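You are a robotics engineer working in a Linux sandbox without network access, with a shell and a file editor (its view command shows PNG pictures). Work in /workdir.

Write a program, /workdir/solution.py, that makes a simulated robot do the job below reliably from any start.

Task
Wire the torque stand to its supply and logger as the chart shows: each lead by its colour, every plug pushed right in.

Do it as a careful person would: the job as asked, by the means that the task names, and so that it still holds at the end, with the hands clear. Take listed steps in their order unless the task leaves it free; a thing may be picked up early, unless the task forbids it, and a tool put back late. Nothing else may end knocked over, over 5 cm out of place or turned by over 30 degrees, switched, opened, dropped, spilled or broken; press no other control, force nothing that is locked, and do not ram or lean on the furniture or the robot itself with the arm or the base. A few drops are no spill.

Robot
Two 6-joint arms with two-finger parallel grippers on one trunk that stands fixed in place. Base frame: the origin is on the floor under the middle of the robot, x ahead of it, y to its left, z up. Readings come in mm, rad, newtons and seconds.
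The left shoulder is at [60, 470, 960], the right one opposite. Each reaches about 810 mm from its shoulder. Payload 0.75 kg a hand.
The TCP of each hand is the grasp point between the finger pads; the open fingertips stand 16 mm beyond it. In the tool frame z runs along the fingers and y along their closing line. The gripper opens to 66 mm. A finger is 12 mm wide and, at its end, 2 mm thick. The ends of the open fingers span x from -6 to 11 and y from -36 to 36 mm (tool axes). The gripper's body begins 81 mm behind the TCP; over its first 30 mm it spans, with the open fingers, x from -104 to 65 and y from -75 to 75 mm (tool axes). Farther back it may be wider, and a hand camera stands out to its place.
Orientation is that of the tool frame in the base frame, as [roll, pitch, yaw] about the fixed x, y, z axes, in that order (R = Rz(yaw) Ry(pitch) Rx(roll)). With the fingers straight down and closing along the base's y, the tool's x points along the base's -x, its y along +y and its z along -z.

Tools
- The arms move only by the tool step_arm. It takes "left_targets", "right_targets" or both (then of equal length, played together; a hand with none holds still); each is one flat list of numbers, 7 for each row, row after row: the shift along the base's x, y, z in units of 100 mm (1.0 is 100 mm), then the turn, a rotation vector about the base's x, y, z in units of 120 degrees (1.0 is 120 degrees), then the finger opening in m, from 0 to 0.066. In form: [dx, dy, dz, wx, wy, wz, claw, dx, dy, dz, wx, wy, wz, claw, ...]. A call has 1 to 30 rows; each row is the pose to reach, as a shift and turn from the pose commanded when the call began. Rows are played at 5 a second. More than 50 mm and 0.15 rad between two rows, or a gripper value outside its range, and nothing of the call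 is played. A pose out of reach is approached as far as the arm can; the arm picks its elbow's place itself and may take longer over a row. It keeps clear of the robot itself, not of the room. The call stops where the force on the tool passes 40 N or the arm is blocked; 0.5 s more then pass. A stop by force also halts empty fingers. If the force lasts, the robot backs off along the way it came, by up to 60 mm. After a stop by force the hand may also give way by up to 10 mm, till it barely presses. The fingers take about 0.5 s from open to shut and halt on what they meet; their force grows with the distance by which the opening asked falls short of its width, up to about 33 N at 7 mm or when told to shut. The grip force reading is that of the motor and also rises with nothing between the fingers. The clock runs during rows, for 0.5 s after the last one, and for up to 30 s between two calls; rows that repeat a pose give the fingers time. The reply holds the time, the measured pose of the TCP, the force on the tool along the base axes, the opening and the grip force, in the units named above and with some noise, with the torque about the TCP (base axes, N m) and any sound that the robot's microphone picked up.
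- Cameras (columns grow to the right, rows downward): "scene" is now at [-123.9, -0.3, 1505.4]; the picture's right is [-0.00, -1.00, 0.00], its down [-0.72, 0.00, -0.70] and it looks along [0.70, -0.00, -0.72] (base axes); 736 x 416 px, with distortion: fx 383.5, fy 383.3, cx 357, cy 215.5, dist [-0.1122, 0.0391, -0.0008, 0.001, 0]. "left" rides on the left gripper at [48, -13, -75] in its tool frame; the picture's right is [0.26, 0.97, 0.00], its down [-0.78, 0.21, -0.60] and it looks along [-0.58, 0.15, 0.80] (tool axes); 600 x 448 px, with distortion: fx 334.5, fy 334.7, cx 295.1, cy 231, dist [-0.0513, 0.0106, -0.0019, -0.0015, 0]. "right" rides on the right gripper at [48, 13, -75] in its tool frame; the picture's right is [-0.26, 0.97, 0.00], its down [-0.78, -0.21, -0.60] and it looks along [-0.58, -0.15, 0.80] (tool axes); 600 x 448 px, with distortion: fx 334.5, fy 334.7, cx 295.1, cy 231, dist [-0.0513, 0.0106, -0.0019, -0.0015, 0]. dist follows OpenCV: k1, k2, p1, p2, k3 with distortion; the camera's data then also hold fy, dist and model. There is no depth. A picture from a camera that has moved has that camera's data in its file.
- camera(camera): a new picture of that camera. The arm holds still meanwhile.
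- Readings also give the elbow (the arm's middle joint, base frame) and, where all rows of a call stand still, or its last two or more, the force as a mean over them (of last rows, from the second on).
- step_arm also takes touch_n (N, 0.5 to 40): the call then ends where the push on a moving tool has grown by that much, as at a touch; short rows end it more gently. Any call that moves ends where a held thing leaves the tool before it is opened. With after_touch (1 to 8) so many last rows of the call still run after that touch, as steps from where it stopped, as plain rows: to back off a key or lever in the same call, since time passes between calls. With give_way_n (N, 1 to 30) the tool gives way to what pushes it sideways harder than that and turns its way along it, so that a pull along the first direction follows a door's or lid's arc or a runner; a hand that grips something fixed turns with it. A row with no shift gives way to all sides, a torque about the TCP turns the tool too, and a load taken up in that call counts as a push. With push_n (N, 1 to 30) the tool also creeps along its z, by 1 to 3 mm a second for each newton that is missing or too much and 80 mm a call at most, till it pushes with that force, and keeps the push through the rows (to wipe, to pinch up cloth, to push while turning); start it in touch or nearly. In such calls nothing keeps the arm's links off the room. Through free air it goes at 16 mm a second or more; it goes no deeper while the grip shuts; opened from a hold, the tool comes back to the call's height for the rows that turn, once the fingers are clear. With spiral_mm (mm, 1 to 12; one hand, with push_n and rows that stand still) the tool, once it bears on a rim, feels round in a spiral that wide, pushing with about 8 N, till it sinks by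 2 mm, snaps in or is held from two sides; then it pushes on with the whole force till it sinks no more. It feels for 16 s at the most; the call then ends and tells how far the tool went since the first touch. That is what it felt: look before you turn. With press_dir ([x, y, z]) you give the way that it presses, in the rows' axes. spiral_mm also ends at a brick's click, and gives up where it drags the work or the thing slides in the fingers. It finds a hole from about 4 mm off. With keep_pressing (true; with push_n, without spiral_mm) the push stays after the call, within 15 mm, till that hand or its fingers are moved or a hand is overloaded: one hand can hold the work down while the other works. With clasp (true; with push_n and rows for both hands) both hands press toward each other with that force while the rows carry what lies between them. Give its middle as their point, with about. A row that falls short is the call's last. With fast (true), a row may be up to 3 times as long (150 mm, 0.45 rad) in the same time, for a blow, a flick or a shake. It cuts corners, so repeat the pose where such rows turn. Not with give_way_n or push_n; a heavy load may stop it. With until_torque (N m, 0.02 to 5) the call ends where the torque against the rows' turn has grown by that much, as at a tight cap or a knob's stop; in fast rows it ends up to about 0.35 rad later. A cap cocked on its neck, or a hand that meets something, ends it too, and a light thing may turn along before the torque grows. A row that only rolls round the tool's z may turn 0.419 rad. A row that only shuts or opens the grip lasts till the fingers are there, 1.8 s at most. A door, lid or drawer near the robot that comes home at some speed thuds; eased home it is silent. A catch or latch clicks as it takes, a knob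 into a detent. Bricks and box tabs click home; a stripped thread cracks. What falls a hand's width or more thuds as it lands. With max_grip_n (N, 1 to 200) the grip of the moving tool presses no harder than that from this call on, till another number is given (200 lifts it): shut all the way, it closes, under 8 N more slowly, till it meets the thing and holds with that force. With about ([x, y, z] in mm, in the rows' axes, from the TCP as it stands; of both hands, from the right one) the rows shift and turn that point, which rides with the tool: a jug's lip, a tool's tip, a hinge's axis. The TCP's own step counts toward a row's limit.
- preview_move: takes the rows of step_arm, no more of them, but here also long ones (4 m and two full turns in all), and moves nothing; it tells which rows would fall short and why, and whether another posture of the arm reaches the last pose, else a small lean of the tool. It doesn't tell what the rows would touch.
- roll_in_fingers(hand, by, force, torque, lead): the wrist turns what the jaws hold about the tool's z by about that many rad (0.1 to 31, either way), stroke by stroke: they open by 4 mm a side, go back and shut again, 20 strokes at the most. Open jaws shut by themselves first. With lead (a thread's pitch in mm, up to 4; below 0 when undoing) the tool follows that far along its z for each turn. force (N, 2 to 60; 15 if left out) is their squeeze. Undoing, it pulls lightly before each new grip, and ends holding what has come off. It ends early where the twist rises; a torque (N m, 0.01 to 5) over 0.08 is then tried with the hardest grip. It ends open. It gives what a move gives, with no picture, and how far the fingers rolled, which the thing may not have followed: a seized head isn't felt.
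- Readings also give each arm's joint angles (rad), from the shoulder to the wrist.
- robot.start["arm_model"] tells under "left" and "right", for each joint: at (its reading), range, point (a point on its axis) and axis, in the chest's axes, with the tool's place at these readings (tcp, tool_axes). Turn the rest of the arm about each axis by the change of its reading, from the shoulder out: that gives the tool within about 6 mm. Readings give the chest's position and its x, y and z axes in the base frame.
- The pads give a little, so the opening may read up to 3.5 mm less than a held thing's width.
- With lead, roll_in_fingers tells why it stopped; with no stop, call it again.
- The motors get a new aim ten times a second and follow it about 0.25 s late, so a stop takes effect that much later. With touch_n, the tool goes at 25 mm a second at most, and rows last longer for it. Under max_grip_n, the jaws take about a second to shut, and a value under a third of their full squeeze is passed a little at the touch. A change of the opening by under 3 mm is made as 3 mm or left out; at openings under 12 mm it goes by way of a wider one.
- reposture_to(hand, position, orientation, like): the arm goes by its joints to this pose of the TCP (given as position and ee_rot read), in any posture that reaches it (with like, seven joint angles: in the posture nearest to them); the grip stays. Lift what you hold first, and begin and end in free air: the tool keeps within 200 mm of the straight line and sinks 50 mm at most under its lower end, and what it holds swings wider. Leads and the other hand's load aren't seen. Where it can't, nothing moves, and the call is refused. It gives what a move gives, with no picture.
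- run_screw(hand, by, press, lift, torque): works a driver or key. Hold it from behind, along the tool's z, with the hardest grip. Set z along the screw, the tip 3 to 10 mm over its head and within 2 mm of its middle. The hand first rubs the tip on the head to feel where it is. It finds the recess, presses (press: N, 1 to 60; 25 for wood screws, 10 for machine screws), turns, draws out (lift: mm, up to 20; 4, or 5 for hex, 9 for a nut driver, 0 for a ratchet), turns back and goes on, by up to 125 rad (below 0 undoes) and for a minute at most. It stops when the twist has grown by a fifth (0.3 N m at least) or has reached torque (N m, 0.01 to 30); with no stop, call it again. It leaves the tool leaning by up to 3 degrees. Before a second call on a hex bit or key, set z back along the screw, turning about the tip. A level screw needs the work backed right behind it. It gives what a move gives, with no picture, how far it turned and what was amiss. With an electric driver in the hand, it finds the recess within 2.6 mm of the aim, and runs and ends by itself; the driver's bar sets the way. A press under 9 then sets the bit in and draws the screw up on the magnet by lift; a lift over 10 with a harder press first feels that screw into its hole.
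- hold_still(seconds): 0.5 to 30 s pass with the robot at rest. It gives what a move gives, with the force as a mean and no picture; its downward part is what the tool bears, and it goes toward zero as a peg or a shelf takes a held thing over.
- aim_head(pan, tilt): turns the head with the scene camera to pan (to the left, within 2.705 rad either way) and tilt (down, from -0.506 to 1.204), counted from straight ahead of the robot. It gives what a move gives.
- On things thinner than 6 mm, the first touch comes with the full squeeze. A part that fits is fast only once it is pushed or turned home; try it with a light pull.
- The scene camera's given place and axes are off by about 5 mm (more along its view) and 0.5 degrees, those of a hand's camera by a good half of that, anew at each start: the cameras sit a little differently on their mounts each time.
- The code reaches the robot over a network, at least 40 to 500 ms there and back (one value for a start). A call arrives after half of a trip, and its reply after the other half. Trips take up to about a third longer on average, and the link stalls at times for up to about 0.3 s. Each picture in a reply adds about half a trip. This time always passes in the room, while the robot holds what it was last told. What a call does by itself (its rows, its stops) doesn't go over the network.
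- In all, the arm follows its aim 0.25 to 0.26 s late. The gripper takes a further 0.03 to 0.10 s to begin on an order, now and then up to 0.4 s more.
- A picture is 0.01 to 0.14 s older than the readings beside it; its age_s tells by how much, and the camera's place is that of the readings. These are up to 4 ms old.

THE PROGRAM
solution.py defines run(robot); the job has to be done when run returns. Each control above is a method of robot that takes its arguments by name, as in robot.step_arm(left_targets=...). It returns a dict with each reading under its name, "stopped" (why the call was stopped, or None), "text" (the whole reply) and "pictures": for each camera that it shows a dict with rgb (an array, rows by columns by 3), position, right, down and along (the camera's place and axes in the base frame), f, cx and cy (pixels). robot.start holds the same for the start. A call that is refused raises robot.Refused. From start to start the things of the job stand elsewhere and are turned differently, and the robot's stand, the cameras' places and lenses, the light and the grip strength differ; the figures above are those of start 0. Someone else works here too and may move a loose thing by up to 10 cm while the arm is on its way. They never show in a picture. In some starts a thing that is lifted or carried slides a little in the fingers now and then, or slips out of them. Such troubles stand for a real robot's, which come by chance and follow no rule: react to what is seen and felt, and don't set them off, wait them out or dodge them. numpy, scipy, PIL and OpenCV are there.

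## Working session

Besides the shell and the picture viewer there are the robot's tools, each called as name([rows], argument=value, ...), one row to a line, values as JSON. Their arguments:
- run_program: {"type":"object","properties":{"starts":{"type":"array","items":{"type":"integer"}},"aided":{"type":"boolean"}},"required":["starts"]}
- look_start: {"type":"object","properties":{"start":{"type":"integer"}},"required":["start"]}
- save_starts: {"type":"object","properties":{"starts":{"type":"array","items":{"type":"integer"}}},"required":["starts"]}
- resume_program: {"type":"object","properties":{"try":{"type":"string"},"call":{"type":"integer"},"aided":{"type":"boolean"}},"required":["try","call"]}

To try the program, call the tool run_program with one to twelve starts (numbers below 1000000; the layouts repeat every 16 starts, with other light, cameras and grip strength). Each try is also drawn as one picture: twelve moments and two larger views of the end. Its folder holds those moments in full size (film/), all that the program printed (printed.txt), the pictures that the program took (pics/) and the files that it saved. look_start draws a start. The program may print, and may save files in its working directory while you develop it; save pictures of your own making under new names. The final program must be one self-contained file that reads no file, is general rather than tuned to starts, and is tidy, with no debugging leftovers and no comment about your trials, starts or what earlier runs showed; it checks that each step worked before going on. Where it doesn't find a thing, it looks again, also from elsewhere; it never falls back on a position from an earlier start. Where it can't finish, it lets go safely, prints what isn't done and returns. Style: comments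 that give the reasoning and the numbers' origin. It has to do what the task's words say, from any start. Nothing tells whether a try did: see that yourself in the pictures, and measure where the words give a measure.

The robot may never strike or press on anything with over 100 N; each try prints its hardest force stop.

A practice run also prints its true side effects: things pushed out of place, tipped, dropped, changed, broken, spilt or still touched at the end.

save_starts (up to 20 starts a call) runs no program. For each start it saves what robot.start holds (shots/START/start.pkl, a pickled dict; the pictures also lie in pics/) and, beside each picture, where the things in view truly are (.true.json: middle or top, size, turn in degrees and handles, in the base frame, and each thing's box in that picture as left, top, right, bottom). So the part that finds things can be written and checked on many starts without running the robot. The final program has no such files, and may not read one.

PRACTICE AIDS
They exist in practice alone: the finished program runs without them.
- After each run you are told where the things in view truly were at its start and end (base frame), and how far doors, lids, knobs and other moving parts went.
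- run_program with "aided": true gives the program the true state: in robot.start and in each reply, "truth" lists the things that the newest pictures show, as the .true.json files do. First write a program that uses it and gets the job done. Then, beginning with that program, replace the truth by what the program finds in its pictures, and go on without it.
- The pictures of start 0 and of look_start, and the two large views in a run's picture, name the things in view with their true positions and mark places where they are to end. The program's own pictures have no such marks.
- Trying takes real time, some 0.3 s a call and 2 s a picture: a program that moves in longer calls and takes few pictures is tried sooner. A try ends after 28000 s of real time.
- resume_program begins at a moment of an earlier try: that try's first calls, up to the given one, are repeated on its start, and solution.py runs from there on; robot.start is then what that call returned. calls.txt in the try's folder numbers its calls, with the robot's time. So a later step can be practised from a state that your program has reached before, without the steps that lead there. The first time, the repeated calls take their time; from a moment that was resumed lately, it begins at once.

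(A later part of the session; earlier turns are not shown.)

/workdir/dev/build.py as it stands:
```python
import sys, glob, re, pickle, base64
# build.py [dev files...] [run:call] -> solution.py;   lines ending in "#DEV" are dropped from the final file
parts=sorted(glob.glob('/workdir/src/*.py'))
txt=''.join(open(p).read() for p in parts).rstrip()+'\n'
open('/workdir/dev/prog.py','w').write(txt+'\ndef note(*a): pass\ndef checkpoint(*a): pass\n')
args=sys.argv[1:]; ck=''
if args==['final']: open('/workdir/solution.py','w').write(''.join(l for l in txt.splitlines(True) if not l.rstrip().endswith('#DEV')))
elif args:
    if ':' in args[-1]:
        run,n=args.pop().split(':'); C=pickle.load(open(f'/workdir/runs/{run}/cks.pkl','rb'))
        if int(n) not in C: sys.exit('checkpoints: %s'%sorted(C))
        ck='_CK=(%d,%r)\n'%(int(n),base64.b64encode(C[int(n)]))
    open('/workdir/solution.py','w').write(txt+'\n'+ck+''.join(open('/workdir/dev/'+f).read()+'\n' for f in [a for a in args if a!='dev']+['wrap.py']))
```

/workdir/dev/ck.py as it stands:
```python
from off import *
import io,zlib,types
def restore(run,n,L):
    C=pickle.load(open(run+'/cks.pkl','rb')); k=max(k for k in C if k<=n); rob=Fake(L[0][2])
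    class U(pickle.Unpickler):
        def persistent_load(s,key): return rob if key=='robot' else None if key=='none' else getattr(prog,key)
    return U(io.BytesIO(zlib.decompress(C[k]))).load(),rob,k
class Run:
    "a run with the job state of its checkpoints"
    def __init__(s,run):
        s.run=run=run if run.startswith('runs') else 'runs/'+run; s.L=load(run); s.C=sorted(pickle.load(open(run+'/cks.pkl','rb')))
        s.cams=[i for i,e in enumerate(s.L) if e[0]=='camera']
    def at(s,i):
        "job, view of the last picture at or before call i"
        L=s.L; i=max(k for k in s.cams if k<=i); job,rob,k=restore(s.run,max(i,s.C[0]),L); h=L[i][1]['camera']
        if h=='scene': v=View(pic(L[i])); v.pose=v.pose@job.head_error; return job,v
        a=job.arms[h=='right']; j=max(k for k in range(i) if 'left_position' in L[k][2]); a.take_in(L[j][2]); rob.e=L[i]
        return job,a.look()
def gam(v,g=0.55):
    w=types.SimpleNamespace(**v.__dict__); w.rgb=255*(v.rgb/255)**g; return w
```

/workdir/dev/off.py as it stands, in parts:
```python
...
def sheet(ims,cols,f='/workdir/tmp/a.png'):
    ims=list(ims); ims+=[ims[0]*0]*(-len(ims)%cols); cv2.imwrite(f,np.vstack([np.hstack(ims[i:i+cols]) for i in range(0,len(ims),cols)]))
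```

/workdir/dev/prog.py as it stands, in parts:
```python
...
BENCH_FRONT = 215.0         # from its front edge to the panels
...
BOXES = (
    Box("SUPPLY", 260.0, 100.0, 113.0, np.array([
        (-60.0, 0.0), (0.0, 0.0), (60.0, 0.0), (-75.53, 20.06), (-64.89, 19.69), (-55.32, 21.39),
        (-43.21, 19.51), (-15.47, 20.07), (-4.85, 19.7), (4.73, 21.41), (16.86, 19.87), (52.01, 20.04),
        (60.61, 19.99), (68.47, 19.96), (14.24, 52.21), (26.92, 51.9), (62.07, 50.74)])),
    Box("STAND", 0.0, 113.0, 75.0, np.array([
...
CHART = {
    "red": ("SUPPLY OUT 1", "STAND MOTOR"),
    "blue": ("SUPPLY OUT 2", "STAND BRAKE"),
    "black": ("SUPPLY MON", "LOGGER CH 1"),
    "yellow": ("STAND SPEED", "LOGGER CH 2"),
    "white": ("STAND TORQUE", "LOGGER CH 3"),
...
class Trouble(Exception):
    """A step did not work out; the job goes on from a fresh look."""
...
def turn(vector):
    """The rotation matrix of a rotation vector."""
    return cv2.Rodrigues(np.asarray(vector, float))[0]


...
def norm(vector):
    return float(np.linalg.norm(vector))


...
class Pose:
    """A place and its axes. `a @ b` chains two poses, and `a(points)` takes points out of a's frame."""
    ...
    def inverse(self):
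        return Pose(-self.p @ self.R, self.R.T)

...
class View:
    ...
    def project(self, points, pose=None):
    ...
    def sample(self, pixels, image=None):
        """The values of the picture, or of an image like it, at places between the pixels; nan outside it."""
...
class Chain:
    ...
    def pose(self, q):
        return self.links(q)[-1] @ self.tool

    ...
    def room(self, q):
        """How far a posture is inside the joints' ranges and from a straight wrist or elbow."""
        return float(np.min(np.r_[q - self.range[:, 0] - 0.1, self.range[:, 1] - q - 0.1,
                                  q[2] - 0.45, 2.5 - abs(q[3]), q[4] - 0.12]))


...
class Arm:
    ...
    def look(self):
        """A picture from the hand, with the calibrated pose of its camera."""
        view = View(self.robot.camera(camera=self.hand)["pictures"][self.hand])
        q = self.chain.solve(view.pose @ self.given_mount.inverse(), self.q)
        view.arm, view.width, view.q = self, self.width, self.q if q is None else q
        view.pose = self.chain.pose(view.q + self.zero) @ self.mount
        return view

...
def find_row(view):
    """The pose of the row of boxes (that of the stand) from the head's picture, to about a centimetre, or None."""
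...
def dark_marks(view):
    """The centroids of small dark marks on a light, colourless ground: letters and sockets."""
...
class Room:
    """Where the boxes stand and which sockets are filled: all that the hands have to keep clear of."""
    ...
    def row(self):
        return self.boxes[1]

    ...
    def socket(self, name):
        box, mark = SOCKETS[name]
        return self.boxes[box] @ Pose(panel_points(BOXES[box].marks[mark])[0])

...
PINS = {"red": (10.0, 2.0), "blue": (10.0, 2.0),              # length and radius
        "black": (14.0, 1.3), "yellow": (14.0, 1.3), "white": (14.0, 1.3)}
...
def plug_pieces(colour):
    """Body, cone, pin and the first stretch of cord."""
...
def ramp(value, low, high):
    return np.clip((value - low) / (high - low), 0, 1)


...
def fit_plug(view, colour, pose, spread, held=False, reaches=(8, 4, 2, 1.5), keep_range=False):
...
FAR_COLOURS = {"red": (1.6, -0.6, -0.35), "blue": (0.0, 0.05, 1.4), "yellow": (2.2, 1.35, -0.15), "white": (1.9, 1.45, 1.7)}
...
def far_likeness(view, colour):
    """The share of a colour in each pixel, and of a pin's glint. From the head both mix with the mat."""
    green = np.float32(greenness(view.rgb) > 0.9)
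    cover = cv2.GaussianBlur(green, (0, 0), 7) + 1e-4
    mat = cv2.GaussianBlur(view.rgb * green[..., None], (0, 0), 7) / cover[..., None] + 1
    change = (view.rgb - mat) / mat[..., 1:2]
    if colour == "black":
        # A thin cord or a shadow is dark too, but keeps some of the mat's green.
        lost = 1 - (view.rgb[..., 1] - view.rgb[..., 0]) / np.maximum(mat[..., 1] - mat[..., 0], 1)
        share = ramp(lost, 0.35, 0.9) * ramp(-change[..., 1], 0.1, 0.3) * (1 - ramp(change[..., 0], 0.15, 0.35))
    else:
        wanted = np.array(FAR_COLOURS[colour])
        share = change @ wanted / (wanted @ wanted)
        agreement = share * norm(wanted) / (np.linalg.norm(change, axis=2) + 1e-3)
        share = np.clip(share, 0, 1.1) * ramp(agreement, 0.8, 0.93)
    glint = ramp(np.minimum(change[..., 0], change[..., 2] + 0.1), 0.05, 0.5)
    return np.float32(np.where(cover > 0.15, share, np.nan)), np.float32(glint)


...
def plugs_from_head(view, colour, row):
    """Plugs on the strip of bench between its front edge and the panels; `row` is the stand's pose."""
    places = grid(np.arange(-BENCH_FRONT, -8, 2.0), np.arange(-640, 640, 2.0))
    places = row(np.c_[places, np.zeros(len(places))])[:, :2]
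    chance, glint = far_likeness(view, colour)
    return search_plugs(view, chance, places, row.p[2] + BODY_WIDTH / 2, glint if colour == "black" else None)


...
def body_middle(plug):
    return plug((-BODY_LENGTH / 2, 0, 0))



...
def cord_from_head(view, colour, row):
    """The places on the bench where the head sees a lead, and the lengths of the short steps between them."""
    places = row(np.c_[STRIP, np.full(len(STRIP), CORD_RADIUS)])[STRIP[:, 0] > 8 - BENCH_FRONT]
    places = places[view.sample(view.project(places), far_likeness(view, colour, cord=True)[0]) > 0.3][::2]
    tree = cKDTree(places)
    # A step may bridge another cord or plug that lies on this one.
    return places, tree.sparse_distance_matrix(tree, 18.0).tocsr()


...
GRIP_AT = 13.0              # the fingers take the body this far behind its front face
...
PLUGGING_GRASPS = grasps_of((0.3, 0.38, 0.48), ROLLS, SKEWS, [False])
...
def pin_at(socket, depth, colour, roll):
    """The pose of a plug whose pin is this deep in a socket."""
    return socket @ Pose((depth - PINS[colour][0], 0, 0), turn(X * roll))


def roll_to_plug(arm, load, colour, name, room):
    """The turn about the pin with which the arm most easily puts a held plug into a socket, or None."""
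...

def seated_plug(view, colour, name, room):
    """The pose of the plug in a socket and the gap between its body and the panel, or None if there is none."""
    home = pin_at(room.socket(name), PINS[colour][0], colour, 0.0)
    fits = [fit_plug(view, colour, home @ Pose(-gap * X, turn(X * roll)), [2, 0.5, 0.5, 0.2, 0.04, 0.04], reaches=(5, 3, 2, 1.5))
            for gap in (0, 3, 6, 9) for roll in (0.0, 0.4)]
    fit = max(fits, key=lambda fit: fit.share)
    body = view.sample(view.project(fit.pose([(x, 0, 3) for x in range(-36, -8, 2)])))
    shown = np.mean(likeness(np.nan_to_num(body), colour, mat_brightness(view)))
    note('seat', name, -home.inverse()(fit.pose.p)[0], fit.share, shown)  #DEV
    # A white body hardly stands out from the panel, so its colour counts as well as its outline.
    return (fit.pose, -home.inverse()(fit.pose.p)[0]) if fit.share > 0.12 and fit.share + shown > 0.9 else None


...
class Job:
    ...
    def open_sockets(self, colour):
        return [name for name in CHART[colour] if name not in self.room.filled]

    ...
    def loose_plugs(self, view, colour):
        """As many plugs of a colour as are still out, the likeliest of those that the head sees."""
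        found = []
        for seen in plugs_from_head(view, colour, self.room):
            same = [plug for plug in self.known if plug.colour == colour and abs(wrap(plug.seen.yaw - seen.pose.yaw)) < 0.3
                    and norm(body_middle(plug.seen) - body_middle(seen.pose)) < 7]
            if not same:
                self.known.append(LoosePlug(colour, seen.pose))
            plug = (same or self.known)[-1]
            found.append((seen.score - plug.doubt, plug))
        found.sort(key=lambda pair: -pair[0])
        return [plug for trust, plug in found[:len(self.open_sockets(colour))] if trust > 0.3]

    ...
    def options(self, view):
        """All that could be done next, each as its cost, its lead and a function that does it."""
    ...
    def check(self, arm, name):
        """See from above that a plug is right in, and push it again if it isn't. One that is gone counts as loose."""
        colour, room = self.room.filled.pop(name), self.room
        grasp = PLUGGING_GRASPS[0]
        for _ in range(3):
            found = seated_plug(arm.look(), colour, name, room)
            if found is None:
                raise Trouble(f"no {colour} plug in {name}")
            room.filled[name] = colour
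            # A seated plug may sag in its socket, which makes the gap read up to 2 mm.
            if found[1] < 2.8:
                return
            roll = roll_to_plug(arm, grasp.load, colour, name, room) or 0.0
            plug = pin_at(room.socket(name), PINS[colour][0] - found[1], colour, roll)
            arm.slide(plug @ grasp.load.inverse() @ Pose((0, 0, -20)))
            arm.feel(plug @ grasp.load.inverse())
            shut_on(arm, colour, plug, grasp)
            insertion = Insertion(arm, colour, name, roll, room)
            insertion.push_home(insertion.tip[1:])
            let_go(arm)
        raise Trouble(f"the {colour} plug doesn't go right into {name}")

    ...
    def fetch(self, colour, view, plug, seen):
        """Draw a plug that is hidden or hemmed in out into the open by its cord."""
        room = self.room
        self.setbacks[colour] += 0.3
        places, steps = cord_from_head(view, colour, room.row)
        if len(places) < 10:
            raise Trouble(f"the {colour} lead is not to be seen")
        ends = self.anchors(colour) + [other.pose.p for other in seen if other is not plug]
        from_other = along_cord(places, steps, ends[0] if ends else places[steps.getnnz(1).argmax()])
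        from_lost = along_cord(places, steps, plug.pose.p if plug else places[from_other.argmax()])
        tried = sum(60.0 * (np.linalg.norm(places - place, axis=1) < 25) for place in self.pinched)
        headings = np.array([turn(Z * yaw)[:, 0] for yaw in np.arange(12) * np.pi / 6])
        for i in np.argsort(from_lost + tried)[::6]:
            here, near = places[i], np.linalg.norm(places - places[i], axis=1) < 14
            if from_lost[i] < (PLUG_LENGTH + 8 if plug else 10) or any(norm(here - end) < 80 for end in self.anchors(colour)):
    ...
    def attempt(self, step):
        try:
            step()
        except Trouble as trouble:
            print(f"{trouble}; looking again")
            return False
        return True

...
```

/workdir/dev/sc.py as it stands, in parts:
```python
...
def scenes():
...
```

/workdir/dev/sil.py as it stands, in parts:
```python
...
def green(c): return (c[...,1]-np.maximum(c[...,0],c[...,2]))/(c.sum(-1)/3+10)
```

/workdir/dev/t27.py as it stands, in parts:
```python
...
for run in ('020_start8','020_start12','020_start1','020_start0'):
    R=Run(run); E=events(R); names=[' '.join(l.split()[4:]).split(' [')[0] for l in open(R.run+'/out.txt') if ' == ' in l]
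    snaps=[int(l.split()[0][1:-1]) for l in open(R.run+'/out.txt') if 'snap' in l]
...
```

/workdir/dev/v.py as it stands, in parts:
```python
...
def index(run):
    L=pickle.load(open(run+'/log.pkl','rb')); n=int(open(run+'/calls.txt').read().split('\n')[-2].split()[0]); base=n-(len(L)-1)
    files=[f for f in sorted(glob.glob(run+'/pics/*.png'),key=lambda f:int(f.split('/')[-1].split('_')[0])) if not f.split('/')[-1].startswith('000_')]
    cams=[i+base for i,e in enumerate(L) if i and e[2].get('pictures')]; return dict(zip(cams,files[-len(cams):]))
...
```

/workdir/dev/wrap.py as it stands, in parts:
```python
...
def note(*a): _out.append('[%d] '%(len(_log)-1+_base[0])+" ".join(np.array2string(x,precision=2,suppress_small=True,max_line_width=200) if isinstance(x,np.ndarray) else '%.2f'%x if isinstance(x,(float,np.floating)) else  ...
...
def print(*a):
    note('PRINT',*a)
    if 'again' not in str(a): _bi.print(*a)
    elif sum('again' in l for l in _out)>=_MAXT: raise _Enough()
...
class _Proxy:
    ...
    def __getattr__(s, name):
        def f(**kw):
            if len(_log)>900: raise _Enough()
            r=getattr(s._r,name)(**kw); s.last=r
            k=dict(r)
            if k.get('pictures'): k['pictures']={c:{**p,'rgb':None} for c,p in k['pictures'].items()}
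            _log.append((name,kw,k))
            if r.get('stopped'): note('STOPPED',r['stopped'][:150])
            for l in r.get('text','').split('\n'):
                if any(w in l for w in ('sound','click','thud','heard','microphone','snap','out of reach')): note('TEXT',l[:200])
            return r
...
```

```bash
cd /workdir; cat > dev/ed.py <<'E'
def _p(f): return '/workdir/'+(f if '.' in f else 'src/'+f+'.py')
def sub(f,a,b):
    f=_p(f); s=open(f).read(); assert a in s,(f,a); open(f,'w').write(s.replace(a,b))
def between(f,a,b,new):
    f=_p(f); s=open(f).read(); i=s.index(a); j=s.index(b,i) if b else len(s); open(f,'w').write(s[:i]+new+s[j:])
E
cat >> /tmp/e.py <<'E'
between('85_hand',"def seated_plug(",None,'''def is_empty(view, name, room):
    """Whether the hole of a socket shows."""
    return any(norm(mark - view.project(room.socket(name).p)) < 4 for mark in dark_marks(view))


def seat_gap(view, colour, name, room):
    """The gap between the panel and the body of the plug in a socket; 0 unless the picture clearly shows one."""
    home = pin_at(room.socket(name), PINS[colour][0], colour, 0.0)
    fits = [fit_plug(view, colour, home @ Pose(-gap * X, turn(X * roll)), [2, 0.5, 0.5, 0.2, 0.04, 0.04], reaches=(5, 3, 2, 1.5))
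            for gap in (0, 3, 6, 9) for roll in (0.0, 0.4)]
    fit = max(fits, key=lambda fit: fit.share)
    gap = -home.inverse()(fit.pose.p)[0]
    note('seat', name, gap, fit.share)  #DEV
    # A seated plug sags a little, which makes the gap read up to 2 mm.
    return gap if gap > 2.8 and fit.share > max(0.15, fits[0].share + 0.05) else 0.0
''')
between('90_job',"        colour, room = self.room.filled.pop(name)","            roll = roll_to_plug(arm, grasp.load",'''        colour, room, grasp = self.room.filled[name], self.room, PLUGGING_GRASPS[0]
        for _ in range(3):
            view = arm.look()
            if is_empty(view, name, room):
                del room.filled[name]
                raise Trouble(f"the {colour} plug has come out of {name}")
            gap = seat_gap(view, colour, name, room)
            if not gap:
                return
''')
sub('90_job',"PINS[colour][0] - found[1], colour","PINS[colour][0] - gap, colour")
E
cd dev; PYTHONPATH=$PYTHONPATH:. python3 /tmp/e.py; cd ..; sed -i 's/len(_log)>900/len(_log)>1200/; s/_MAXT=globals().get(._MAXT.,4)/_MAXT=globals().get("_MAXT",9)/' dev/wrap.py; python3 dev/build.py dev; cat > dev/t28.py <<'E'
from ck import *
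import time
prog.note=lambda *a: print(*[x.round(1) if isinstance(x,np.ndarray) else round(x,2) if isinstance(x,float) else x for x in a])
def dc(arm,colour,spot,grasp,pull,room): print('DRAW',grasp); D.append((spot,pull))
prog.draw_cord=dc; ims=[]
for run,i in (('020_start1',343),('020_start8',351),('020_start0',353)):
    R=Run(run); job,v=R.at(i+0); job.known=[]; job.pinched=[]; t=time.time(); D=[]
    O=list(job.options(v)); print([(round(o[0],1),o[1],o[2].func.__name__) for o in O],time.time()-t)
    for c in CHART:
        if job.open_sockets(c):
            P=job.loose_plugs(v,c)
            for p in P[:1]+[None]:
                try: job.pinched=[]; job.fetch(c,v,p,P)
                except Trouble as e: print(e)
    s=1.0; xs=np.arange(40,-240,-s); ys=np.arange(500,-500,-s); row=job.room.row
    P=np.stack([*np.meshgrid(xs,ys,indexing='ij'),np.full((len(xs),len(ys)),2.)],-1)
    im=np.clip(np.nan_to_num(v.sample(v.project(row(P))))[...,::-1],0,255).astype(np.uint8).copy()
    px=lambda p:(int(500-row.inverse()(p)[1]),int(40-row.inverse()(p)[0]))
    for c,k in zip(CHART,((255,255,255),(0,255,255),(255,0,255),(255,0,0),(0,0,255))):
        for p in cord_from_head(v,c,row)[0]: cv2.circle(im,px(p),0,k,-1)
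    for spot,pull in D: p=spot(-GRIP_AT*X); cv2.arrowedLine(im,px(p),px(p+pull),(0,255,0),1)
    ims.append(im)
sheet(ims,1)
E
python3 dev/t28.py
```

```text
  blue [-51. 160.] -30 STAND BRAKE 0.64 left 0.57 0
  blue [-15. 356.] 30 SUPPLY OUT 2 1.84 left 0.0 0
  black [ -75. -198.] 6 LOGGER CH 1 0.52 right 0.0 0
  black [-165.   52.] 66 SUPPLY MON 0.53 left 0.61 0
  yellow [ -49. -290.] 78 STAND SPEED 3.08 right 0.0 0
[(np.float64(0.8), 'blue', 'handle'), (np.float64(0.6), 'blue', 'handle'), (np.float64(0.2), 'black', 'handle'), (np.float64(0.4), 'black', 'handle'), (np.float64(0.4), 'yellow', 'handle')] 0.9508414268493652
no hold on the blue cord
no hold on the blue cord
== fetch black left [-179.   18.    2.] 49.41 [-135.9  -55.3    2. ]
DRAW Grasp(tilt=0.38, roll=0.0, skew=0.0, backward=True)
== fetch black right [-195.  -10.    2.] 12.81 [-153.1   63.9    2. ]
DRAW Grasp(tilt=0.15, roll=0.0, skew=0.0, backward=True)
== fetch yellow right [ -61. -412.    2.] 136.12 [-134.9 -370.1    2. ]
DRAW Grasp(tilt=0.15, roll=0.0, skew=0.0, backward=False)
== fetch yellow right [ -99. -408.    2.] 14.42 [-142.1 -334.7    2. ]
DRAW Grasp(tilt=0.38, roll=0.0, skew=0.0, backward=False)
  black [-43.  28.] 120 LOGGER CH 1 None 0.0 0
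  black [-85.   4.] 120 SUPPLY MON 1.77 left 0.0 0
  white [-25. -30.] 0 LOGGER CH 3 None 0.0 0
[(4.5, 'black', 'fetch'), (np.float64(0.5), 'black', 'handle'), (4.5, 'white', 'fetch')] 1.0618610382080078
== fetch black left [-65. -26.   2.] 47.72 [-107.5  -99.6    2. ]
DRAW Grasp(tilt=0.58, roll=0.0, skew=0.0, backward=True)
== fetch black right [-167. -148.    2.] 13.42 [-167. -233.    2.]
DRAW Grasp(tilt=0.15, roll=0.0, skew=0.0, backward=False)
no hold on the white cord
== fetch white right [-187.  -66.    2.] 16.49 [-102.  -66.    2.]
DRAW Grasp(tilt=0.38, roll=0.0, skew=0.0, backward=True)
  blue [-89. 184.] -120 STAND BRAKE 0.87 left 1.56 0
  blue [-53. 168.] -114 SUPPLY OUT 2 1.78 left 0.0 0
  black [-117.   22.] 102 LOGGER CH 1 0.83 right 0.0 0
  black [-133.   52.] 96 SUPPLY MON 0.54 left 2.04 0
[(np.float64(1.8), 'blue', 'handle'), (np.float64(0.5), 'blue', 'handle'), (np.float64(0.2), 'black', 'handle'), (np.float64(2.2), 'black', 'handle')] 0.4980440139770508
no hold on the blue cord
== fetch blue left [-37. 202.   2.] 10.0 [-110.7  159.7    2. ]
DRAW Grasp(tilt=0.58, roll=0.0, skew=0.0, backward=False)
== fetch black left [-129.   18.    2.] 48.54 [-129.3  -67.     2. ]
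DRAW Grasp(tilt=0.38, roll=0.0, skew=0.0, backward=True)
== fetch black right [-191.  -92.    2.] 19.8 [-117.3  -49.7    2. ]
DRAW Grasp(tilt=0.38, roll=0.0, skew=0.0, backward=True)
```

View /workdir/tmp/a.png

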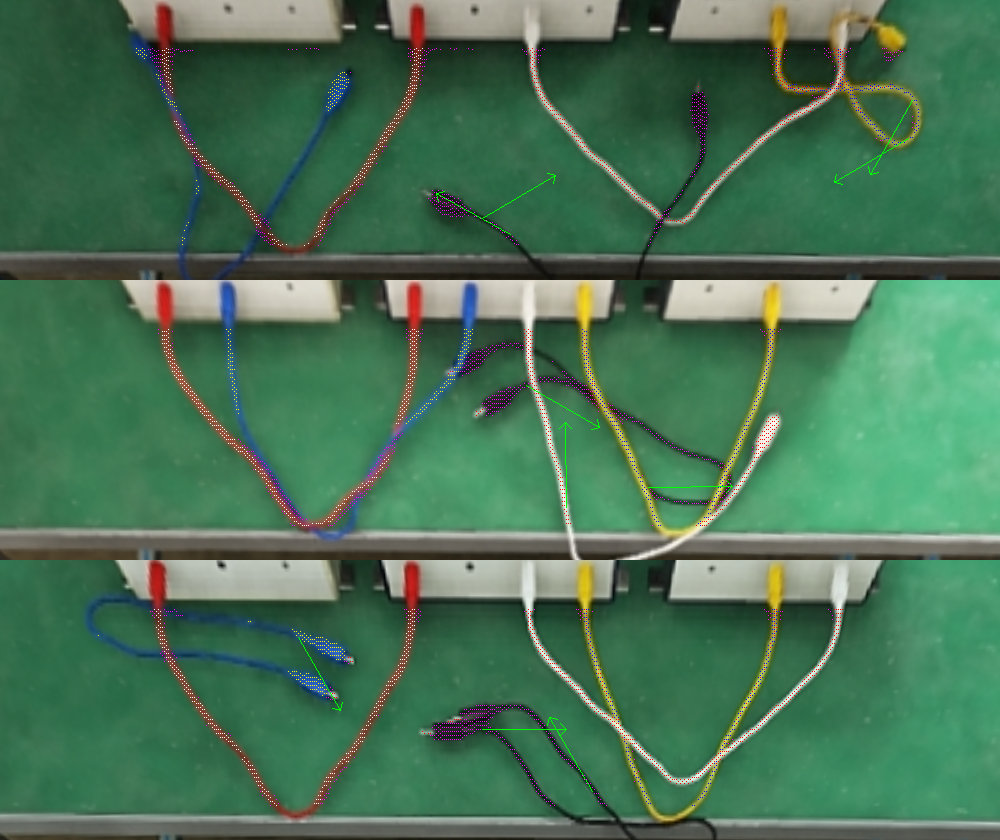

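```bash
cd /workdir; cat > /tmp/e.py <<'E'
from ed import *
between('70_plugs',"        wanted = np.array(FAR_COLOURS[colour])","    glint = ramp(",'''        wanted = np.minimum(FAR_COLOURS[colour], np.maximum(235 - mat, 20) / mat[..., 1:2])      # bright things saturate
        size = np.linalg.norm(wanted, axis=2)
        share = (change * wanted).sum(2) / size ** 2
        agreement = share * size / (np.linalg.norm(change, axis=2) + 1e-3)
        share = np.clip(share * (1 + cord), 0, 1.1) * ramp(agreement + 0.15 * cord, 0.8, 0.93)
''')
sub('70_plugs',"np.vstack(plug_pieces(colour)[:2])))","np.vstack(plug_pieces(colour))))")
sub('75_cords',"[STRIP[:, 0] > 8 - BENCH_FRONT]","[(STRIP[:, 0] > 8 - BENCH_FRONT) & (STRIP[:, 0] < -16)]")
E
cd dev; PYTHONPATH=$PYTHONPATH:. python3 /tmp/e.py; cd ..; python3 dev/build.py dev; python3 dev/t28.py | grep -v DRAW; cat > dev/t29.py <<'E'
from sc import *
for s,v,T in scenes():
    row=find_row(v); room=Room([row@Pose((0,b.place,0)) for b in BOXES]); out=[]
    for c in CHART:
        F=plugs_from_head(v,c,room); tr=[np.array(t['centre']) for t in T if t['name'].startswith(c)]
        ok=[min([norm(body_middle(f.pose)[:2]-t[:2]) for t in tr],default=0)<22 for f in F]
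        out.append(c[:3]+' '+','.join('%.1f'%f.score+('' if o else '!') for f,o in list(zip(F,ok))[:3]))
    print(s,*out,sep=' | ')
E
python3 dev/t29.py
```

```text
  blue [-51. 160.] -30 STAND BRAKE 0.64 left 0.57 0
  blue [-15. 356.] 30 SUPPLY OUT 2 1.84 left 0.0 0
  black [ -75. -198.] 6 LOGGER CH 1 0.52 right 0.0 0
  black [-165.   52.] 66 SUPPLY MON 0.53 left 0.61 0
  yellow [ -49. -290.] 78 STAND SPEED 3.08 right 0.0 0
[(np.float64(0.8), 'blue', 'handle'), (np.float64(0.6), 'blue', 'handle'), (np.float64(0.2), 'black', 'handle'), (np.float64(0.4), 'black', 'handle'), (np.float64(0.4), 'yellow', 'handle')] 1.0208258628845215
== fetch blue left [-85. 184.   2.] 54.93 [-158.9  225.9    2. ]
== fetch blue left [-97. 190.   2.] 31.3 [-96.4 105.    2. ]
== fetch black left [-177.   18.    2.] 49.41 [-133.9  -55.3    2. ]
== fetch black right [-199.   -8.    2.] 13.42 [-157.1   65.9    2. ]
== fetch yellow right [ -55. -412.    2.] 134.66 [-128.9 -370.1    2. ]
== fetch yellow right [-51. -36.   2.] 34.53 [-124.3  -79.1    2. ]
  black [-43.  28.] 120 LOGGER CH 1 None 0.0 0
  black [-85.   4.] 120 SUPPLY MON 1.77 left 0.0 0
  white [-113. -266.] -24 LOGGER CH 3 0.52 right 0.0 0
[(4.5, 'black', 'fetch'), (np.float64(0.5), 'black', 'handle'), (np.float64(-0.3), 'white', 'handle')] 0.836127758026123
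== fetch black right [-59. -60.   2.] 82.95 [-101.5 -133.6    2. ]
== fetch black right [-179. -154.    2.] 17.89 [-136.5 -227.6    2. ]
== fetch white right [-129. -234.    2.] 47.73 [-129. -149.    2.]
== fetch white right [-191.  -68.    2.] 14.56 [-106.  -68.    2.]
  blue [-89. 184.] -120 STAND BRAKE 0.87 left 1.56 0
  blue [-53. 168.] -114 SUPPLY OUT 2 1.78 left 0.0 0
  black [-117.   22.] 102 LOGGER CH 1 0.83 right 0.0 0
  black [-133.   52.] 96 SUPPLY MON 0.54 left 2.04 0
[(np.float64(1.8), 'blue', 'handle'), (np.float64(0.5), 'blue', 'handle'), (np.float64(0.2), 'black', 'handle'), (np.float64(2.2), 'black', 'handle')] 0.5155742168426514
no hold on the blue cord
== fetch blue left [-37. 206.   2.] 63.7 [-110.7  163.7    2. ]
== fetch black left [-119.   18.    2.] 48.71 [-119.3  -67.     2. ]
== fetch black right [-191.  -96.    2.] 16.12 [-117.3  -53.7    2. ]
0 | red 1.0,0.9,0.4! | blu 1.0,0.9,0.4! | bla 1.3,1.2,0.7! | yel 1.3,1.1,0.5! | whi 1.2,1.2,0.6!
1 | red 1.2,1.1,0.5! | blu 1.1,0.9 | bla 1.4,1.3,0.6! | yel 1.4,1.3,0.6! | whi 1.1,1.0,0.6!
2 | red 0.9,0.9 | blu 1.0,0.9 | bla 1.2,0.9,0.8! | yel 1.1,1.1,0.4! | whi 1.1,1.1,0.6!
3 | red 1.0,1.0,0.3! | blu 1.0,0.9 | bla 1.3,1.2,0.7! | yel 1.3,1.2,0.6! | whi 1.3,1.1,0.5!
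4 | red 1.1,1.0,0.4! | blu 1.2,1.0,0.4! | bla 1.3,0.9,0.9! | yel 1.3,1.3,0.5! | whi 1.3,1.3,0.6!
5 | red 0.9,0.9,0.3! | blu 0.9,0.8 | bla 1.2,1.1,1.0! | yel 1.2,1.0,0.6! | whi 1.2,1.1,0.6!
6 | red 1.0,1.0 | blu 0.9,0.9 | bla 1.2,1.1,0.9! | yel 1.1,1.1,0.5! | whi 1.2,1.2,0.7!
7 | red 1.0,0.9,0.4! | blu 0.8,0.8 | bla 1.1,1.1,1.0! | yel 1.2,1.1,0.5! | whi 1.3,1.3,0.7!
8 | red 0.9,0.9,0.4! | blu 0.9,0.9 | bla 1.3,1.3,1.0! | yel 1.2,1.1,0.6! | whi 1.3,1.3,0.7!
9 | red 1.0,0.9,0.3! | blu 1.1,0.8 | bla 1.1,0.9,0.7! | yel 1.1,1.0,0.5! | whi 1.2,1.1,0.6!
10 | red 1.0,0.9 | blu 1.1,0.8 | bla 0.9,0.8,0.8! | yel 1.0,0.9,0.3! | whi 1.0,1.0,0.5!
11 | red 1.2,1.2,0.4! | blu 1.2,1.2,0.3! | bla 1.4,1.4,1.1! | yel 1.3,1.3,0.5! | whi 1.4,1.4,0.6!
12 | red 0.9,0.9 | blu 0.8,0.7 | bla 1.3,1.1,0.7! | yel 1.1,1.1,0.5! | whi 1.2,1.1,0.6!
13 | red 0.9,0.8 | blu 0.9,0.8 | bla 1.1,1.1,0.8! | yel 1.0,0.9,0.4! | whi 1.0,0.9,0.5!
14 | red 1.2,1.1,0.5! | blu 1.1,1.0 | bla 1.4,1.3,1.1! | yel 1.1,1.1,0.5! | whi 1.3,1.1,0.6!
15 | red 1.0,1.0 | blu 0.8,0.6 | bla 1.1,1.1,0.5! | yel 1.2,1.0,0.5! | whi 1.3,1.3,0.6!
```

View /workdir/tmp/a.png

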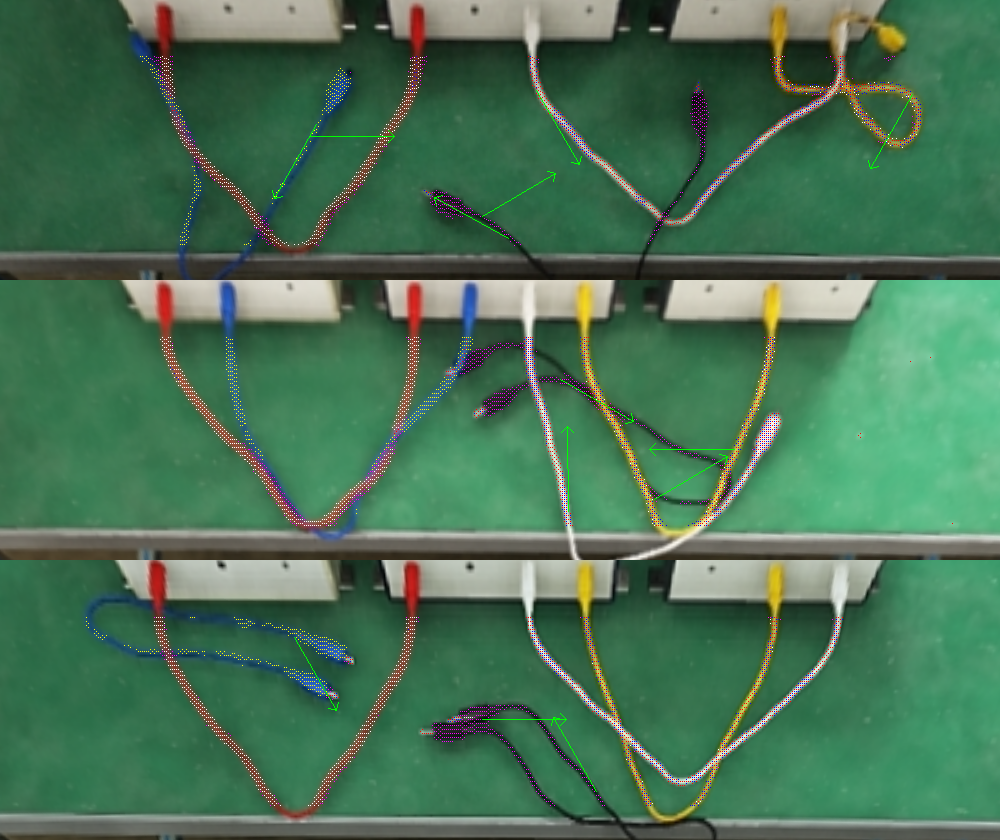

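```bash
cd /workdir; cat > /tmp/e.py <<'E'
from ed import *
between('70_plugs',"    if colour == \"black\":\n        # A thin cord","    glint = ramp(",'''    shares, agreements = {}, {}
    for which, difference in FAR_COLOURS.items():
        wanted = np.minimum(difference, np.maximum(235 - mat, 20) / mat[..., 1:2])      # bright things saturate
        size = np.linalg.norm(wanted, axis=2)
        shares[which] = (change * wanted).sum(2) / size ** 2
        agreements[which] = shares[which] * size / (np.linalg.norm(change, axis=2) + 1e-3)
    best = np.max(list(agreements.values()), 0)
    if colour == "black":
        # A thin cord or a shadow is dark too, but keeps some of the mat's green.
        lost = 1 - (view.rgb[..., 1] - view.rgb[..., 0]) / np.maximum(mat[..., 1] - mat[..., 0], 1)
        share = (ramp(lost + 0.2 * cord, 0.35, 0.9) * ramp(-change[..., 1], 0.1, 0.3) * (1 - ramp(change[..., 0], 0.15, 0.35))
                 * (1 - ramp(agreements["blue"], 0.0, 0.3)))
    else:
        # A cord is under two pixels wide, so its colour is the weaker and less pure.
        share = np.clip(shares[colour] * (1 + cord), 0, 1.1) * ramp(best + 0.25 * cord, 0.8, 0.93) * (agreements[colour] == best)
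''')
E
cd dev; PYTHONPATH=$PYTHONPATH:. python3 /tmp/e.py; cd ..; python3 dev/build.py dev; python3 dev/t28.py >/dev/null; cp tmp/a.png tmp/b.png; cat > dev/t29.py <<'E'
from sc import *
for s,v,T in scenes():
    row=find_row(v); room=Room([row@Pose((0,b.place,0)) for b in BOXES]); out=[]
    for c in CHART:
        F=plugs_from_head(v,c,room); tr=[np.array(t['centre']) for t in T if t['name'].startswith(c)]
        ok=[min([norm(body_middle(f.pose)[:2]-t[:2]) for t in tr],default=0)<22 for f in F]
        out.append(c[:3]+' '+','.join('%.1f'%f.score+('' if o else '!'+(str(row.inverse()(body_middle(f.pose))[:2].round()) if f.score>.65 else '')) for f,o in list(zip(F,ok))[:3+(c=='black')]))
    print(s,*out,sep=' | ')
E
python3 dev/t29.py
```

```text
0 | red 1.0,0.9,0.4! | blu 1.0,0.9,0.4! | bla 1.3,1.2,0.7![-127.  -38.],0.7![-125.  256.] | yel 1.3,1.1,0.5! | whi 1.2,1.2,0.6!
1 | red 1.2,1.1,0.5! | blu 1.1,0.9 | bla 1.4,1.3,0.6!,0.6! | yel 1.4,1.3,0.6! | whi 1.1,1.0,0.5!
2 | red 0.9,0.9 | blu 1.0,0.9 | bla 1.2,0.9,0.8![-201. -640.],0.7![-155. -640.] | yel 1.1,1.1,0.4! | whi 1.1,1.1,0.6!
3 | red 1.0,1.0,0.3! | blu 1.0,0.9 | bla 1.3,1.2,0.7![  -9. -270.],0.6! | yel 1.3,1.2,0.6! | whi 1.3,1.1,0.5!
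4 | red 1.1,1.0,0.4! | blu 1.2,1.0,0.4! | bla 1.3,0.9,0.9![ -11. -322.],0.8![ -11. -354.] | yel 1.3,1.3,0.5! | whi 1.3,1.3,0.6!
5 | red 0.9,0.9,0.3! | blu 0.9,0.8 | bla 1.2,1.1,1.0![-183. -640.],1.0![-135. -640.] | yel 1.2,1.0,0.6! | whi 1.3,1.2,0.7![ -39. -330.]
6 | red 1.0,1.0 | blu 0.9,0.9 | bla 1.2,1.1,0.9![-195. -640.],0.9![-79. 638.] | yel 1.1,1.1,0.4! | whi 1.2,1.2,0.7![-109. -270.]
7 | red 1.0,0.9,0.4! | blu 0.8,0.8 | bla 1.1,1.1,1.0![-213.  618.],0.7![-211.  456.] | yel 1.2,1.1,0.5! | whi 1.3,1.3,0.7![-137. -436.]
8 | red 0.9,0.9,0.4! | blu 0.9,0.9 | bla 1.3,1.3,1.0![ -83. -640.],1.0![-145. -640.] | yel 1.2,1.1,0.6! | whi 1.3,1.3,0.7![-195. -454.]
9 | red 1.0,0.9,0.3! | blu 1.1,0.8 | bla 1.1,0.9,0.7![  -9. -332.],0.5! | yel 1.1,1.0,0.5! | whi 1.2,1.1,0.6!
10 | red 1.0,0.9 | blu 1.1,0.8 | bla 0.9,0.8,0.8![-197. -640.],0.6! | yel 1.0,0.9,0.3! | whi 1.0,1.0,0.5!
11 | red 1.2,1.2,0.4! | blu 1.2,1.2,0.3! | bla 1.4,1.4,1.1![-111. -640.],1.0![ -75. -640.] | yel 1.3,1.3,0.5! | whi 1.4,1.4,0.6!
12 | red 0.9,0.9 | blu 0.8,0.7 | bla 1.3,1.1,0.7![ -81. -184.],0.6! | yel 1.1,1.1,0.5! | whi 1.2,1.1,0.6!
13 | red 0.9,0.8 | blu 0.9,0.8 | bla 1.1,1.1,0.8![-201. -640.],0.7![-153. -640.] | yel 1.0,0.9,0.4! | whi 1.0,1.0,0.5!
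14 | red 1.2,1.1,0.5! | blu 1.1,1.0 | bla 1.4,1.3,1.1![ -79. -640.],1.1![-173. -638.] | yel 1.1,1.1,0.5! | whi 1.3,1.1,0.6!
15 | red 1.0,1.0 | blu 0.8,0.6 | bla 1.1,1.1,0.5!,0.5! | yel 1.2,1.0,0.5! | whi 1.3,1.3,0.6!
```

```bash
cd /workdir; cat > /tmp/e.py <<'E'
from ed import *
sub('70_plugs',"np.arange(-BENCH_FRONT, -8, 2.0), np.arange(-640, 640, 2.0)","np.arange(-BENCH_FRONT, -12, 2.0), np.arange(-560, 560, 2.0)")
sub('90_job',"if trust > 0.3]","if trust > 0.5]")
sub('90_job',"        self.setbacks[colour] += 0.3\n","        self.setbacks[colour] += 0.3\n        if plug:\n            plug.doubt += 0.15      # a true plug will be somewhere else afterward\n")
E
cd dev; PYTHONPATH=$PYTHONPATH:. python3 /tmp/e.py; cd ..; python3 dev/build.py dev; cat > dev/sm.sh <<'E'
#!/bin/bash
# sm.sh RUNNUMBER [starts]: short story of each try
r=$1; shift; ds=$(ls -d /workdir/runs/${r}_start*); [ $# -gt 0 ] && ds=$(for s in $@; do echo /workdir/runs/${r}_start$s; done)
for d in $ds; do python3 - $d <<'P'
import sys,re
d=sys.argv[1]; o=d.split('/')[-1]+':'
for l in open(d+'/out.txt'):
    w=l.split()
    if len(w)<2: continue
    if w[1]=='==': o+='\n  '+w[0]+' '+' '.join(w[2:]).replace('[ ','[').replace(' 6.5]',']').replace('. ',' ').replace('.00','') if w[2]=='fetch' else ' %s%s%s'%(w[0],w[2][:3],w[3][0].upper())
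    elif 'snap' in l: o+='+'
    elif w[1]=='MISS': o+='m'
    elif w[1]=='rest': o+='~'
    elif 'SLID' in l: o+='s'
    elif w[1]=='STOPPED' and 'as much as was asked' not in l: o+=' STOP'+w[0]
    elif w[1]=='PRINT': o+=' «'+' '.join(w[2:]).replace('; looking again','')+'»'
    elif w[1]=='Traceback': o+=' CRASH'
    elif w[1]=='seat' and float(w[-2])>2.8: o+=' gap'+w[0]+w[-2]
print(o)
P
done
E
chmod +x dev/sm.sh
```

```text
(no output)
```

run_program(starts=[0,1,8,12,5,6])

```text
start 0: the program ran to its end; ended at 1112 s after 700 calls; force stops 0; side effects: none; picture: runs/021_start0/film.png
truly, at the start (base frame, mm): red lead middle [357.0, 430.0, 743.0]; red plug middle [374.0, 298.0, 746.0], turned 16.0 degrees; red plug middle [411.0, 309.0, 746.0], turned 16.0 degrees; blue lead middle [491.0, 354.0, 743.0]; blue plug middle [439.0, 232.0, 746.0], turned -26.0 degrees; blue plug middle [473.0, 216.0, 746.0], turned -26.0 degrees; black lead middle [395.0, -9.0, 742.0]; black plug middle [432.0, 109.0, 746.0], turned 32.0 degrees; black plug middle [465.0, 128.0, 746.0], turned 32.0 degrees; yellow lead middle [447.0, -124.0, 743.0]; yellow plug middle [421.0, 3.0, 746.0], turned 3.0 degrees; yellow plug middle [459.0, 5.0, 746.0], turned 3.0 degrees; white lead middle [416.0, -304.0, 743.0]; white plug middle [365.0, -180.0, 746.0], turned 14.0 degrees; white plug middle [402.0, -171.0, 746.0], turned 14.0 degrees
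truly, at the end (base frame, mm): red lead middle [395.0, 244.0, 760.0]; red plug middle [509.0, 131.0, 782.0], turned 90.0 degrees; red plug middle [509.0, 370.0, 782.0], turned 91.0 degrees; blue lead middle [395.0, 209.0, 758.0]; blue plug middle [509.0, 77.0, 782.0], turned 89.0 degrees; blue plug middle [509.0, 310.0, 782.0], turned 91.0 degrees; black lead middle [396.0, 41.0, 765.0]; black plug middle [512.0, -150.0, 782.0], turned -90.0 degrees; black plug middle [511.0, 250.0, 782.0], turned 90.0 degrees; yellow lead middle [415.0, -127.0, 765.0]; yellow plug middle [512.0, -31.0, 782.0], turned -90.0 degrees; yellow plug middle [512.0, -210.0, 782.0], turned -90.0 degrees; white lead middle [407.0, -124.0, 759.0]; white plug middle [512.0, 23.0, 782.0], turned -89.0 degrees; white plug middle [511.0, -270.0, 782.0], turned -91.0 degrees
all five leads are wired

start 1: the program ran to its end; ended at 1167 s after 601 calls; force stops 0; side effects: none; picture: runs/021_start1/film.png
truly, at the start (base frame, mm): red lead middle [401.0, 355.0, 744.0]; red plug middle [323.0, 248.0, 747.0], turned -30.0 degrees; red plug middle [361.0, 228.0, 747.0], turned -30.0 degrees; blue lead middle [391.0, 300.0, 743.0]; blue plug middle [414.0, 163.0, 746.0], turned 18.0 degrees; blue plug middle [451.0, 178.0, 746.0], turned 13.0 degrees; black lead middle [365.0, -84.0, 742.0]; black plug middle [315.0, 67.0, 746.0], turned 27.0 degrees; black plug middle [349.0, 84.0, 746.0], turned 27.0 degrees; yellow lead middle [425.0, -278.0, 744.0]; yellow plug middle [408.0, -150.0, 746.0], turned 2.0 degrees; yellow plug middle [446.0, -150.0, 746.0], turned -1.0 degrees; white lead middle [400.0, -384.0, 744.0]; white plug middle [320.0, -278.0, 746.0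], turned 32.0 degrees; white plug middle [353.0, -258.0, 746.0], turned 28.0 degrees
truly, at the end (base frame, mm): red lead middle [347.0, 189.0, 761.0]; red plug middle [459.0, 81.0, 782.0], turned 90.0 degrees; red plug middle [459.0, 319.0, 782.0], turned 92.0 degrees; blue lead middle [374.0, 218.0, 752.0]; blue plug middle [439.0, 327.0, 746.0], turned -143.0 degrees; blue plug middle [459.0, 260.0, 782.0], turned 90.0 degrees; black lead middle [342.0, 6.0, 760.0]; black plug middle [462.0, 200.0, 782.0], turned -90.0 degrees; black plug middle [462.0, -200.0, 782.0], turned -90.0 degrees; yellow lead middle [344.0, -172.0, 757.0]; yellow plug middle [462.0, -81.0, 782.0], turned -90.0 degrees; yellow plug middle [462.0, -260.0, 782.0], turned -90.0 degrees; white lead middle [359.0, -173.0, 762.0]; white plug middle [462.0, -27.0, 782.0], turned -90.0 degrees; white plug middle [462.0, -320.0, 782.0], turned -90.0 degrees
dev: stopped after troubles

start 8: the program ran to its end; ended at 968 s after 542 calls; force stops 0; side effects: none; picture: runs/021_start8/film.png
truly, at the start (base frame, mm): red lead middle [340.0, 351.0, 743.0]; red plug middle [337.0, 218.0, 746.0], turned 7.0 degrees; red plug middle [375.0, 223.0, 746.0], turned 7.0 degrees; blue lead middle [450.0, 316.0, 743.0]; blue plug middle [430.0, 180.0, 746.0], turned 0.0 degrees; blue plug middle [468.0, 180.0, 746.0], turned 0.0 degrees; black lead middle [411.0, -132.0, 742.0]; black plug middle [440.0, 0.0, 746.0], turned 22.0 degrees; black plug middle [476.0, 15.0, 746.0], turned 22.0 degrees; yellow lead middle [419.0, -251.0, 743.0]; yellow plug middle [440.0, -122.0, 747.0], turned -30.0 degrees; yellow plug middle [473.0, -140.0, 746.0], turned -30.0 degrees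; white lead middle [363.0, -407.0, 743.0]; white plug middle [344.0, -274.0, 746.0], turned 0.0 degrees; white plug middle [382.0, -274.0, 746.0], turned 0.0 degrees
truly, at the end (base frame, mm): red lead middle [395.0, 188.0, 761.0]; red plug middle [509.0, 81.0, 782.0], turned 90.0 degrees; red plug middle [509.0, 320.0, 782.0], turned 91.0 degrees; blue lead middle [392.0, 157.0, 759.0]; blue plug middle [509.0, 27.0, 782.0], turned 90.0 degrees; blue plug middle [509.0, 260.0, 782.0], turned 91.0 degrees; black lead middle [390.0, 8.0, 762.0]; black plug middle [507.0, 200.0, 783.0], turned -91.0 degrees; black plug middle [512.0, -200.0, 782.0], turned -90.0 degrees; yellow lead middle [395.0, -179.0, 758.0]; yellow plug middle [512.0, -81.0, 782.0], turned -90.0 degrees; yellow plug middle [512.0, -260.0, 782.0], turned -90.0 degrees; white lead middle [406.0, -173.0, 764.0]; white plug middle [512.0, -27.0, 782.0], turned -90.0 degrees; white plug middle [512.0, -320.0, 782.0], turned -90.0 degrees
all five leads are wired

start 12: the program ran to its end; ended at 1139 s after 641 calls; force stops 0; side effects: none; picture: runs/021_start12/film.png
truly, at the start (base frame, mm): red lead middle [270.0, 388.0, 741.0]; red plug middle [315.0, 263.0, 746.0], turned 28.0 degrees; red plug middle [348.0, 281.0, 746.0], turned 28.0 degrees; blue lead middle [441.0, 324.0, 743.0]; blue plug middle [400.0, 194.0, 746.0], turned -14.0 degrees; blue plug middle [437.0, 185.0, 746.0], turned -14.0 degrees; black lead middle [380.0, -153.0, 743.0]; black plug middle [402.0, 13.0, 746.0], turned -14.0 degrees; black plug middle [439.0, 3.0, 746.0], turned -13.0 degrees; yellow lead middle [425.0, -221.0, 743.0]; yellow plug middle [386.0, -97.0, 746.0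], turned 9.0 degrees; yellow plug middle [431.0, -91.0, 746.0], turned 3.0 degrees; white lead middle [344.0, -347.0, 743.0]; white plug middle [327.0, -214.0, 746.0], turned -1.0 degrees; white plug middle [363.0, -215.0, 747.0], turned -1.0 degrees
truly, at the end (base frame, mm): red lead middle [345.0, 199.0, 759.0]; red plug middle [459.0, 81.0, 782.0], turned 89.0 degrees; red plug middle [459.0, 320.0, 782.0], turned 90.0 degrees; blue lead middle [356.0, 146.0, 759.0]; blue plug middle [459.0, 260.0, 782.0], turned 90.0 degrees; blue plug middle [459.0, 27.0, 782.0], turned 90.0 degrees; black lead middle [337.0, -10.0, 756.0]; black plug middle [462.0, 200.0, 782.0], turned -89.0 degrees; black plug middle [462.0, -200.0, 782.0], turned -90.0 degrees; yellow lead middle [412.0, -187.0, 761.0]; yellow plug middle [462.0, -81.0, 782.0], turned -90.0 degrees; yellow plug middle [462.0, -260.0, 782.0], turned -90.0 degrees; white lead middle [357.0, -173.0, 761.0]; white plug middle [462.0, -27.0, 782.0], turned -89.0 degrees; white plug middle [462.0, -320.0, 782.0], turned -91.0 degrees
all five leads are wired

start 5: the program ran to its end; ended at 970 s after 554 calls; force stops 0; side effects: none; picture: runs/021_start5/film.png
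truly, at the start (base frame, mm): red lead middle [377.0, 332.0, 743.0]; red plug middle [372.0, 200.0, 746.0], turned 6.0 degrees; red plug middle [409.0, 204.0, 746.0], turned 6.0 degrees; blue lead middle [478.0, 113.0, 743.0]; blue plug middle [429.0, -16.0, 746.0], turned -13.0 degrees; blue plug middle [466.0, -24.0, 746.0], turned -13.0 degrees; black lead middle [344.0, -197.0, 742.0]; black plug middle [336.0, -30.0, 746.0], turned -4.0 degrees; black plug middle [374.0, -33.0, 746.0], turned -4.0 degrees; yellow lead middle [472.0, -281.0, 744.0]; yellow plug middle [461.0, -154.0, 746.0], turned -3.0 degrees; yellow plug middle [499.0, -156.0, 746.0], turned -3.0 degrees; white lead middle [476.0, -389.0, 743.0]; white plug middle [454.0, -257.0, 746.0], turned 1.0 degrees; white plug middle [492.0, -256.0, 746.0], turned 1.0 degrees
truly, at the end (base frame, mm): red lead middle [408.0, 167.0, 764.0]; red plug middle [509.0, 32.0, 782.0], turned 89.0 degrees; red plug middle [509.0, 270.0, 781.0], turned 90.0 degrees; blue lead middle [458.0, 101.0, 760.0]; blue plug middle [509.0, -23.0, 782.0], turned -92.0 degrees; blue plug middle [509.0, 210.0, 781.0], turned 91.0 degrees; black lead middle [393.0, -64.0, 758.0]; black plug middle [512.0, 150.0, 782.0], turned -90.0 degrees; black plug middle [512.0, -250.0, 782.0], turned -89.0 degrees; yellow lead middle [398.0, -201.0, 760.0]; yellow plug middle [512.0, -131.0, 782.0], turned -90.0 degrees; yellow plug middle [512.0, -310.0, 782.0], turned -90.0 degrees; white lead middle [407.0, -224.0, 761.0]; white plug middle [512.0, -77.0, 782.0], turned -90.0 degrees; white plug middle [512.0, -370.0, 782.0], turned -90.0 degrees
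all five leads are wired

start 6: the program ran to its end; ended at 1422 s after 925 calls; force stops 0; side effects: none; picture: runs/021_start6/film.png
truly, at the start (base frame, mm): red lead middle [454.0, 379.0, 744.0]; red plug middle [379.0, 269.0, 746.0], turned -26.0 degrees; red plug middle [414.0, 252.0, 747.0], turned -26.0 degrees; blue lead middle [443.0, 276.0, 744.0]; blue plug middle [438.0, 138.0, 746.0], turned 35.0 degrees; blue plug middle [469.0, 159.0, 746.0], turned 35.0 degrees; black lead middle [388.0, -20.0, 742.0]; black plug middle [344.0, 141.0, 746.0], turned 8.0 degrees; black plug middle [382.0, 147.0, 746.0], turned 8.0 degrees; yellow lead middle [447.0, -233.0, 743.0]; yellow plug middle [433.0, -103.0, 746.0], turned -6.0 degrees; yellow plug middle [471.0, -107.0, 746.0], turned -6.0 degrees; white lead middle [411.0, -367.0, 743.0]; white plug middle [373.0, -238.0, 746.0], turned 8.0 degrees; white plug middle [411.0, -232.0, 746.0], turned 8.0 degrees
truly, at the end (base frame, mm): red lead middle [395.0, 202.0, 760.0]; red plug middle [509.0, 81.0, 782.0], turned 90.0 degrees; red plug middle [509.0, 320.0, 782.0], turned 91.0 degrees; blue lead middle [402.0, 109.0, 761.0]; blue plug middle [509.0, 26.0, 782.0], turned 93.0 degrees; blue plug middle [509.0, 260.0, 782.0], turned 91.0 degrees; black lead middle [402.0, 21.0, 756.0]; black plug middle [512.0, 200.0, 782.0], turned -90.0 degrees; black plug middle [512.0, -200.0, 782.0], turned -90.0 degrees; yellow lead middle [468.0, -189.0, 756.0]; yellow plug middle [398.0, -50.0, 746.0], turned 7.0 degrees; yellow plug middle [512.0, -260.0, 782.0], turned -90.0 degrees; white lead middle [379.0, -209.0, 753.0]; white plug middle [440.0, -25.0, 748.0], turned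 -35.0 degrees; white plug middle [512.0, -320.0, 782.0], turned -91.0 degrees
dev: stopped after troubles
```

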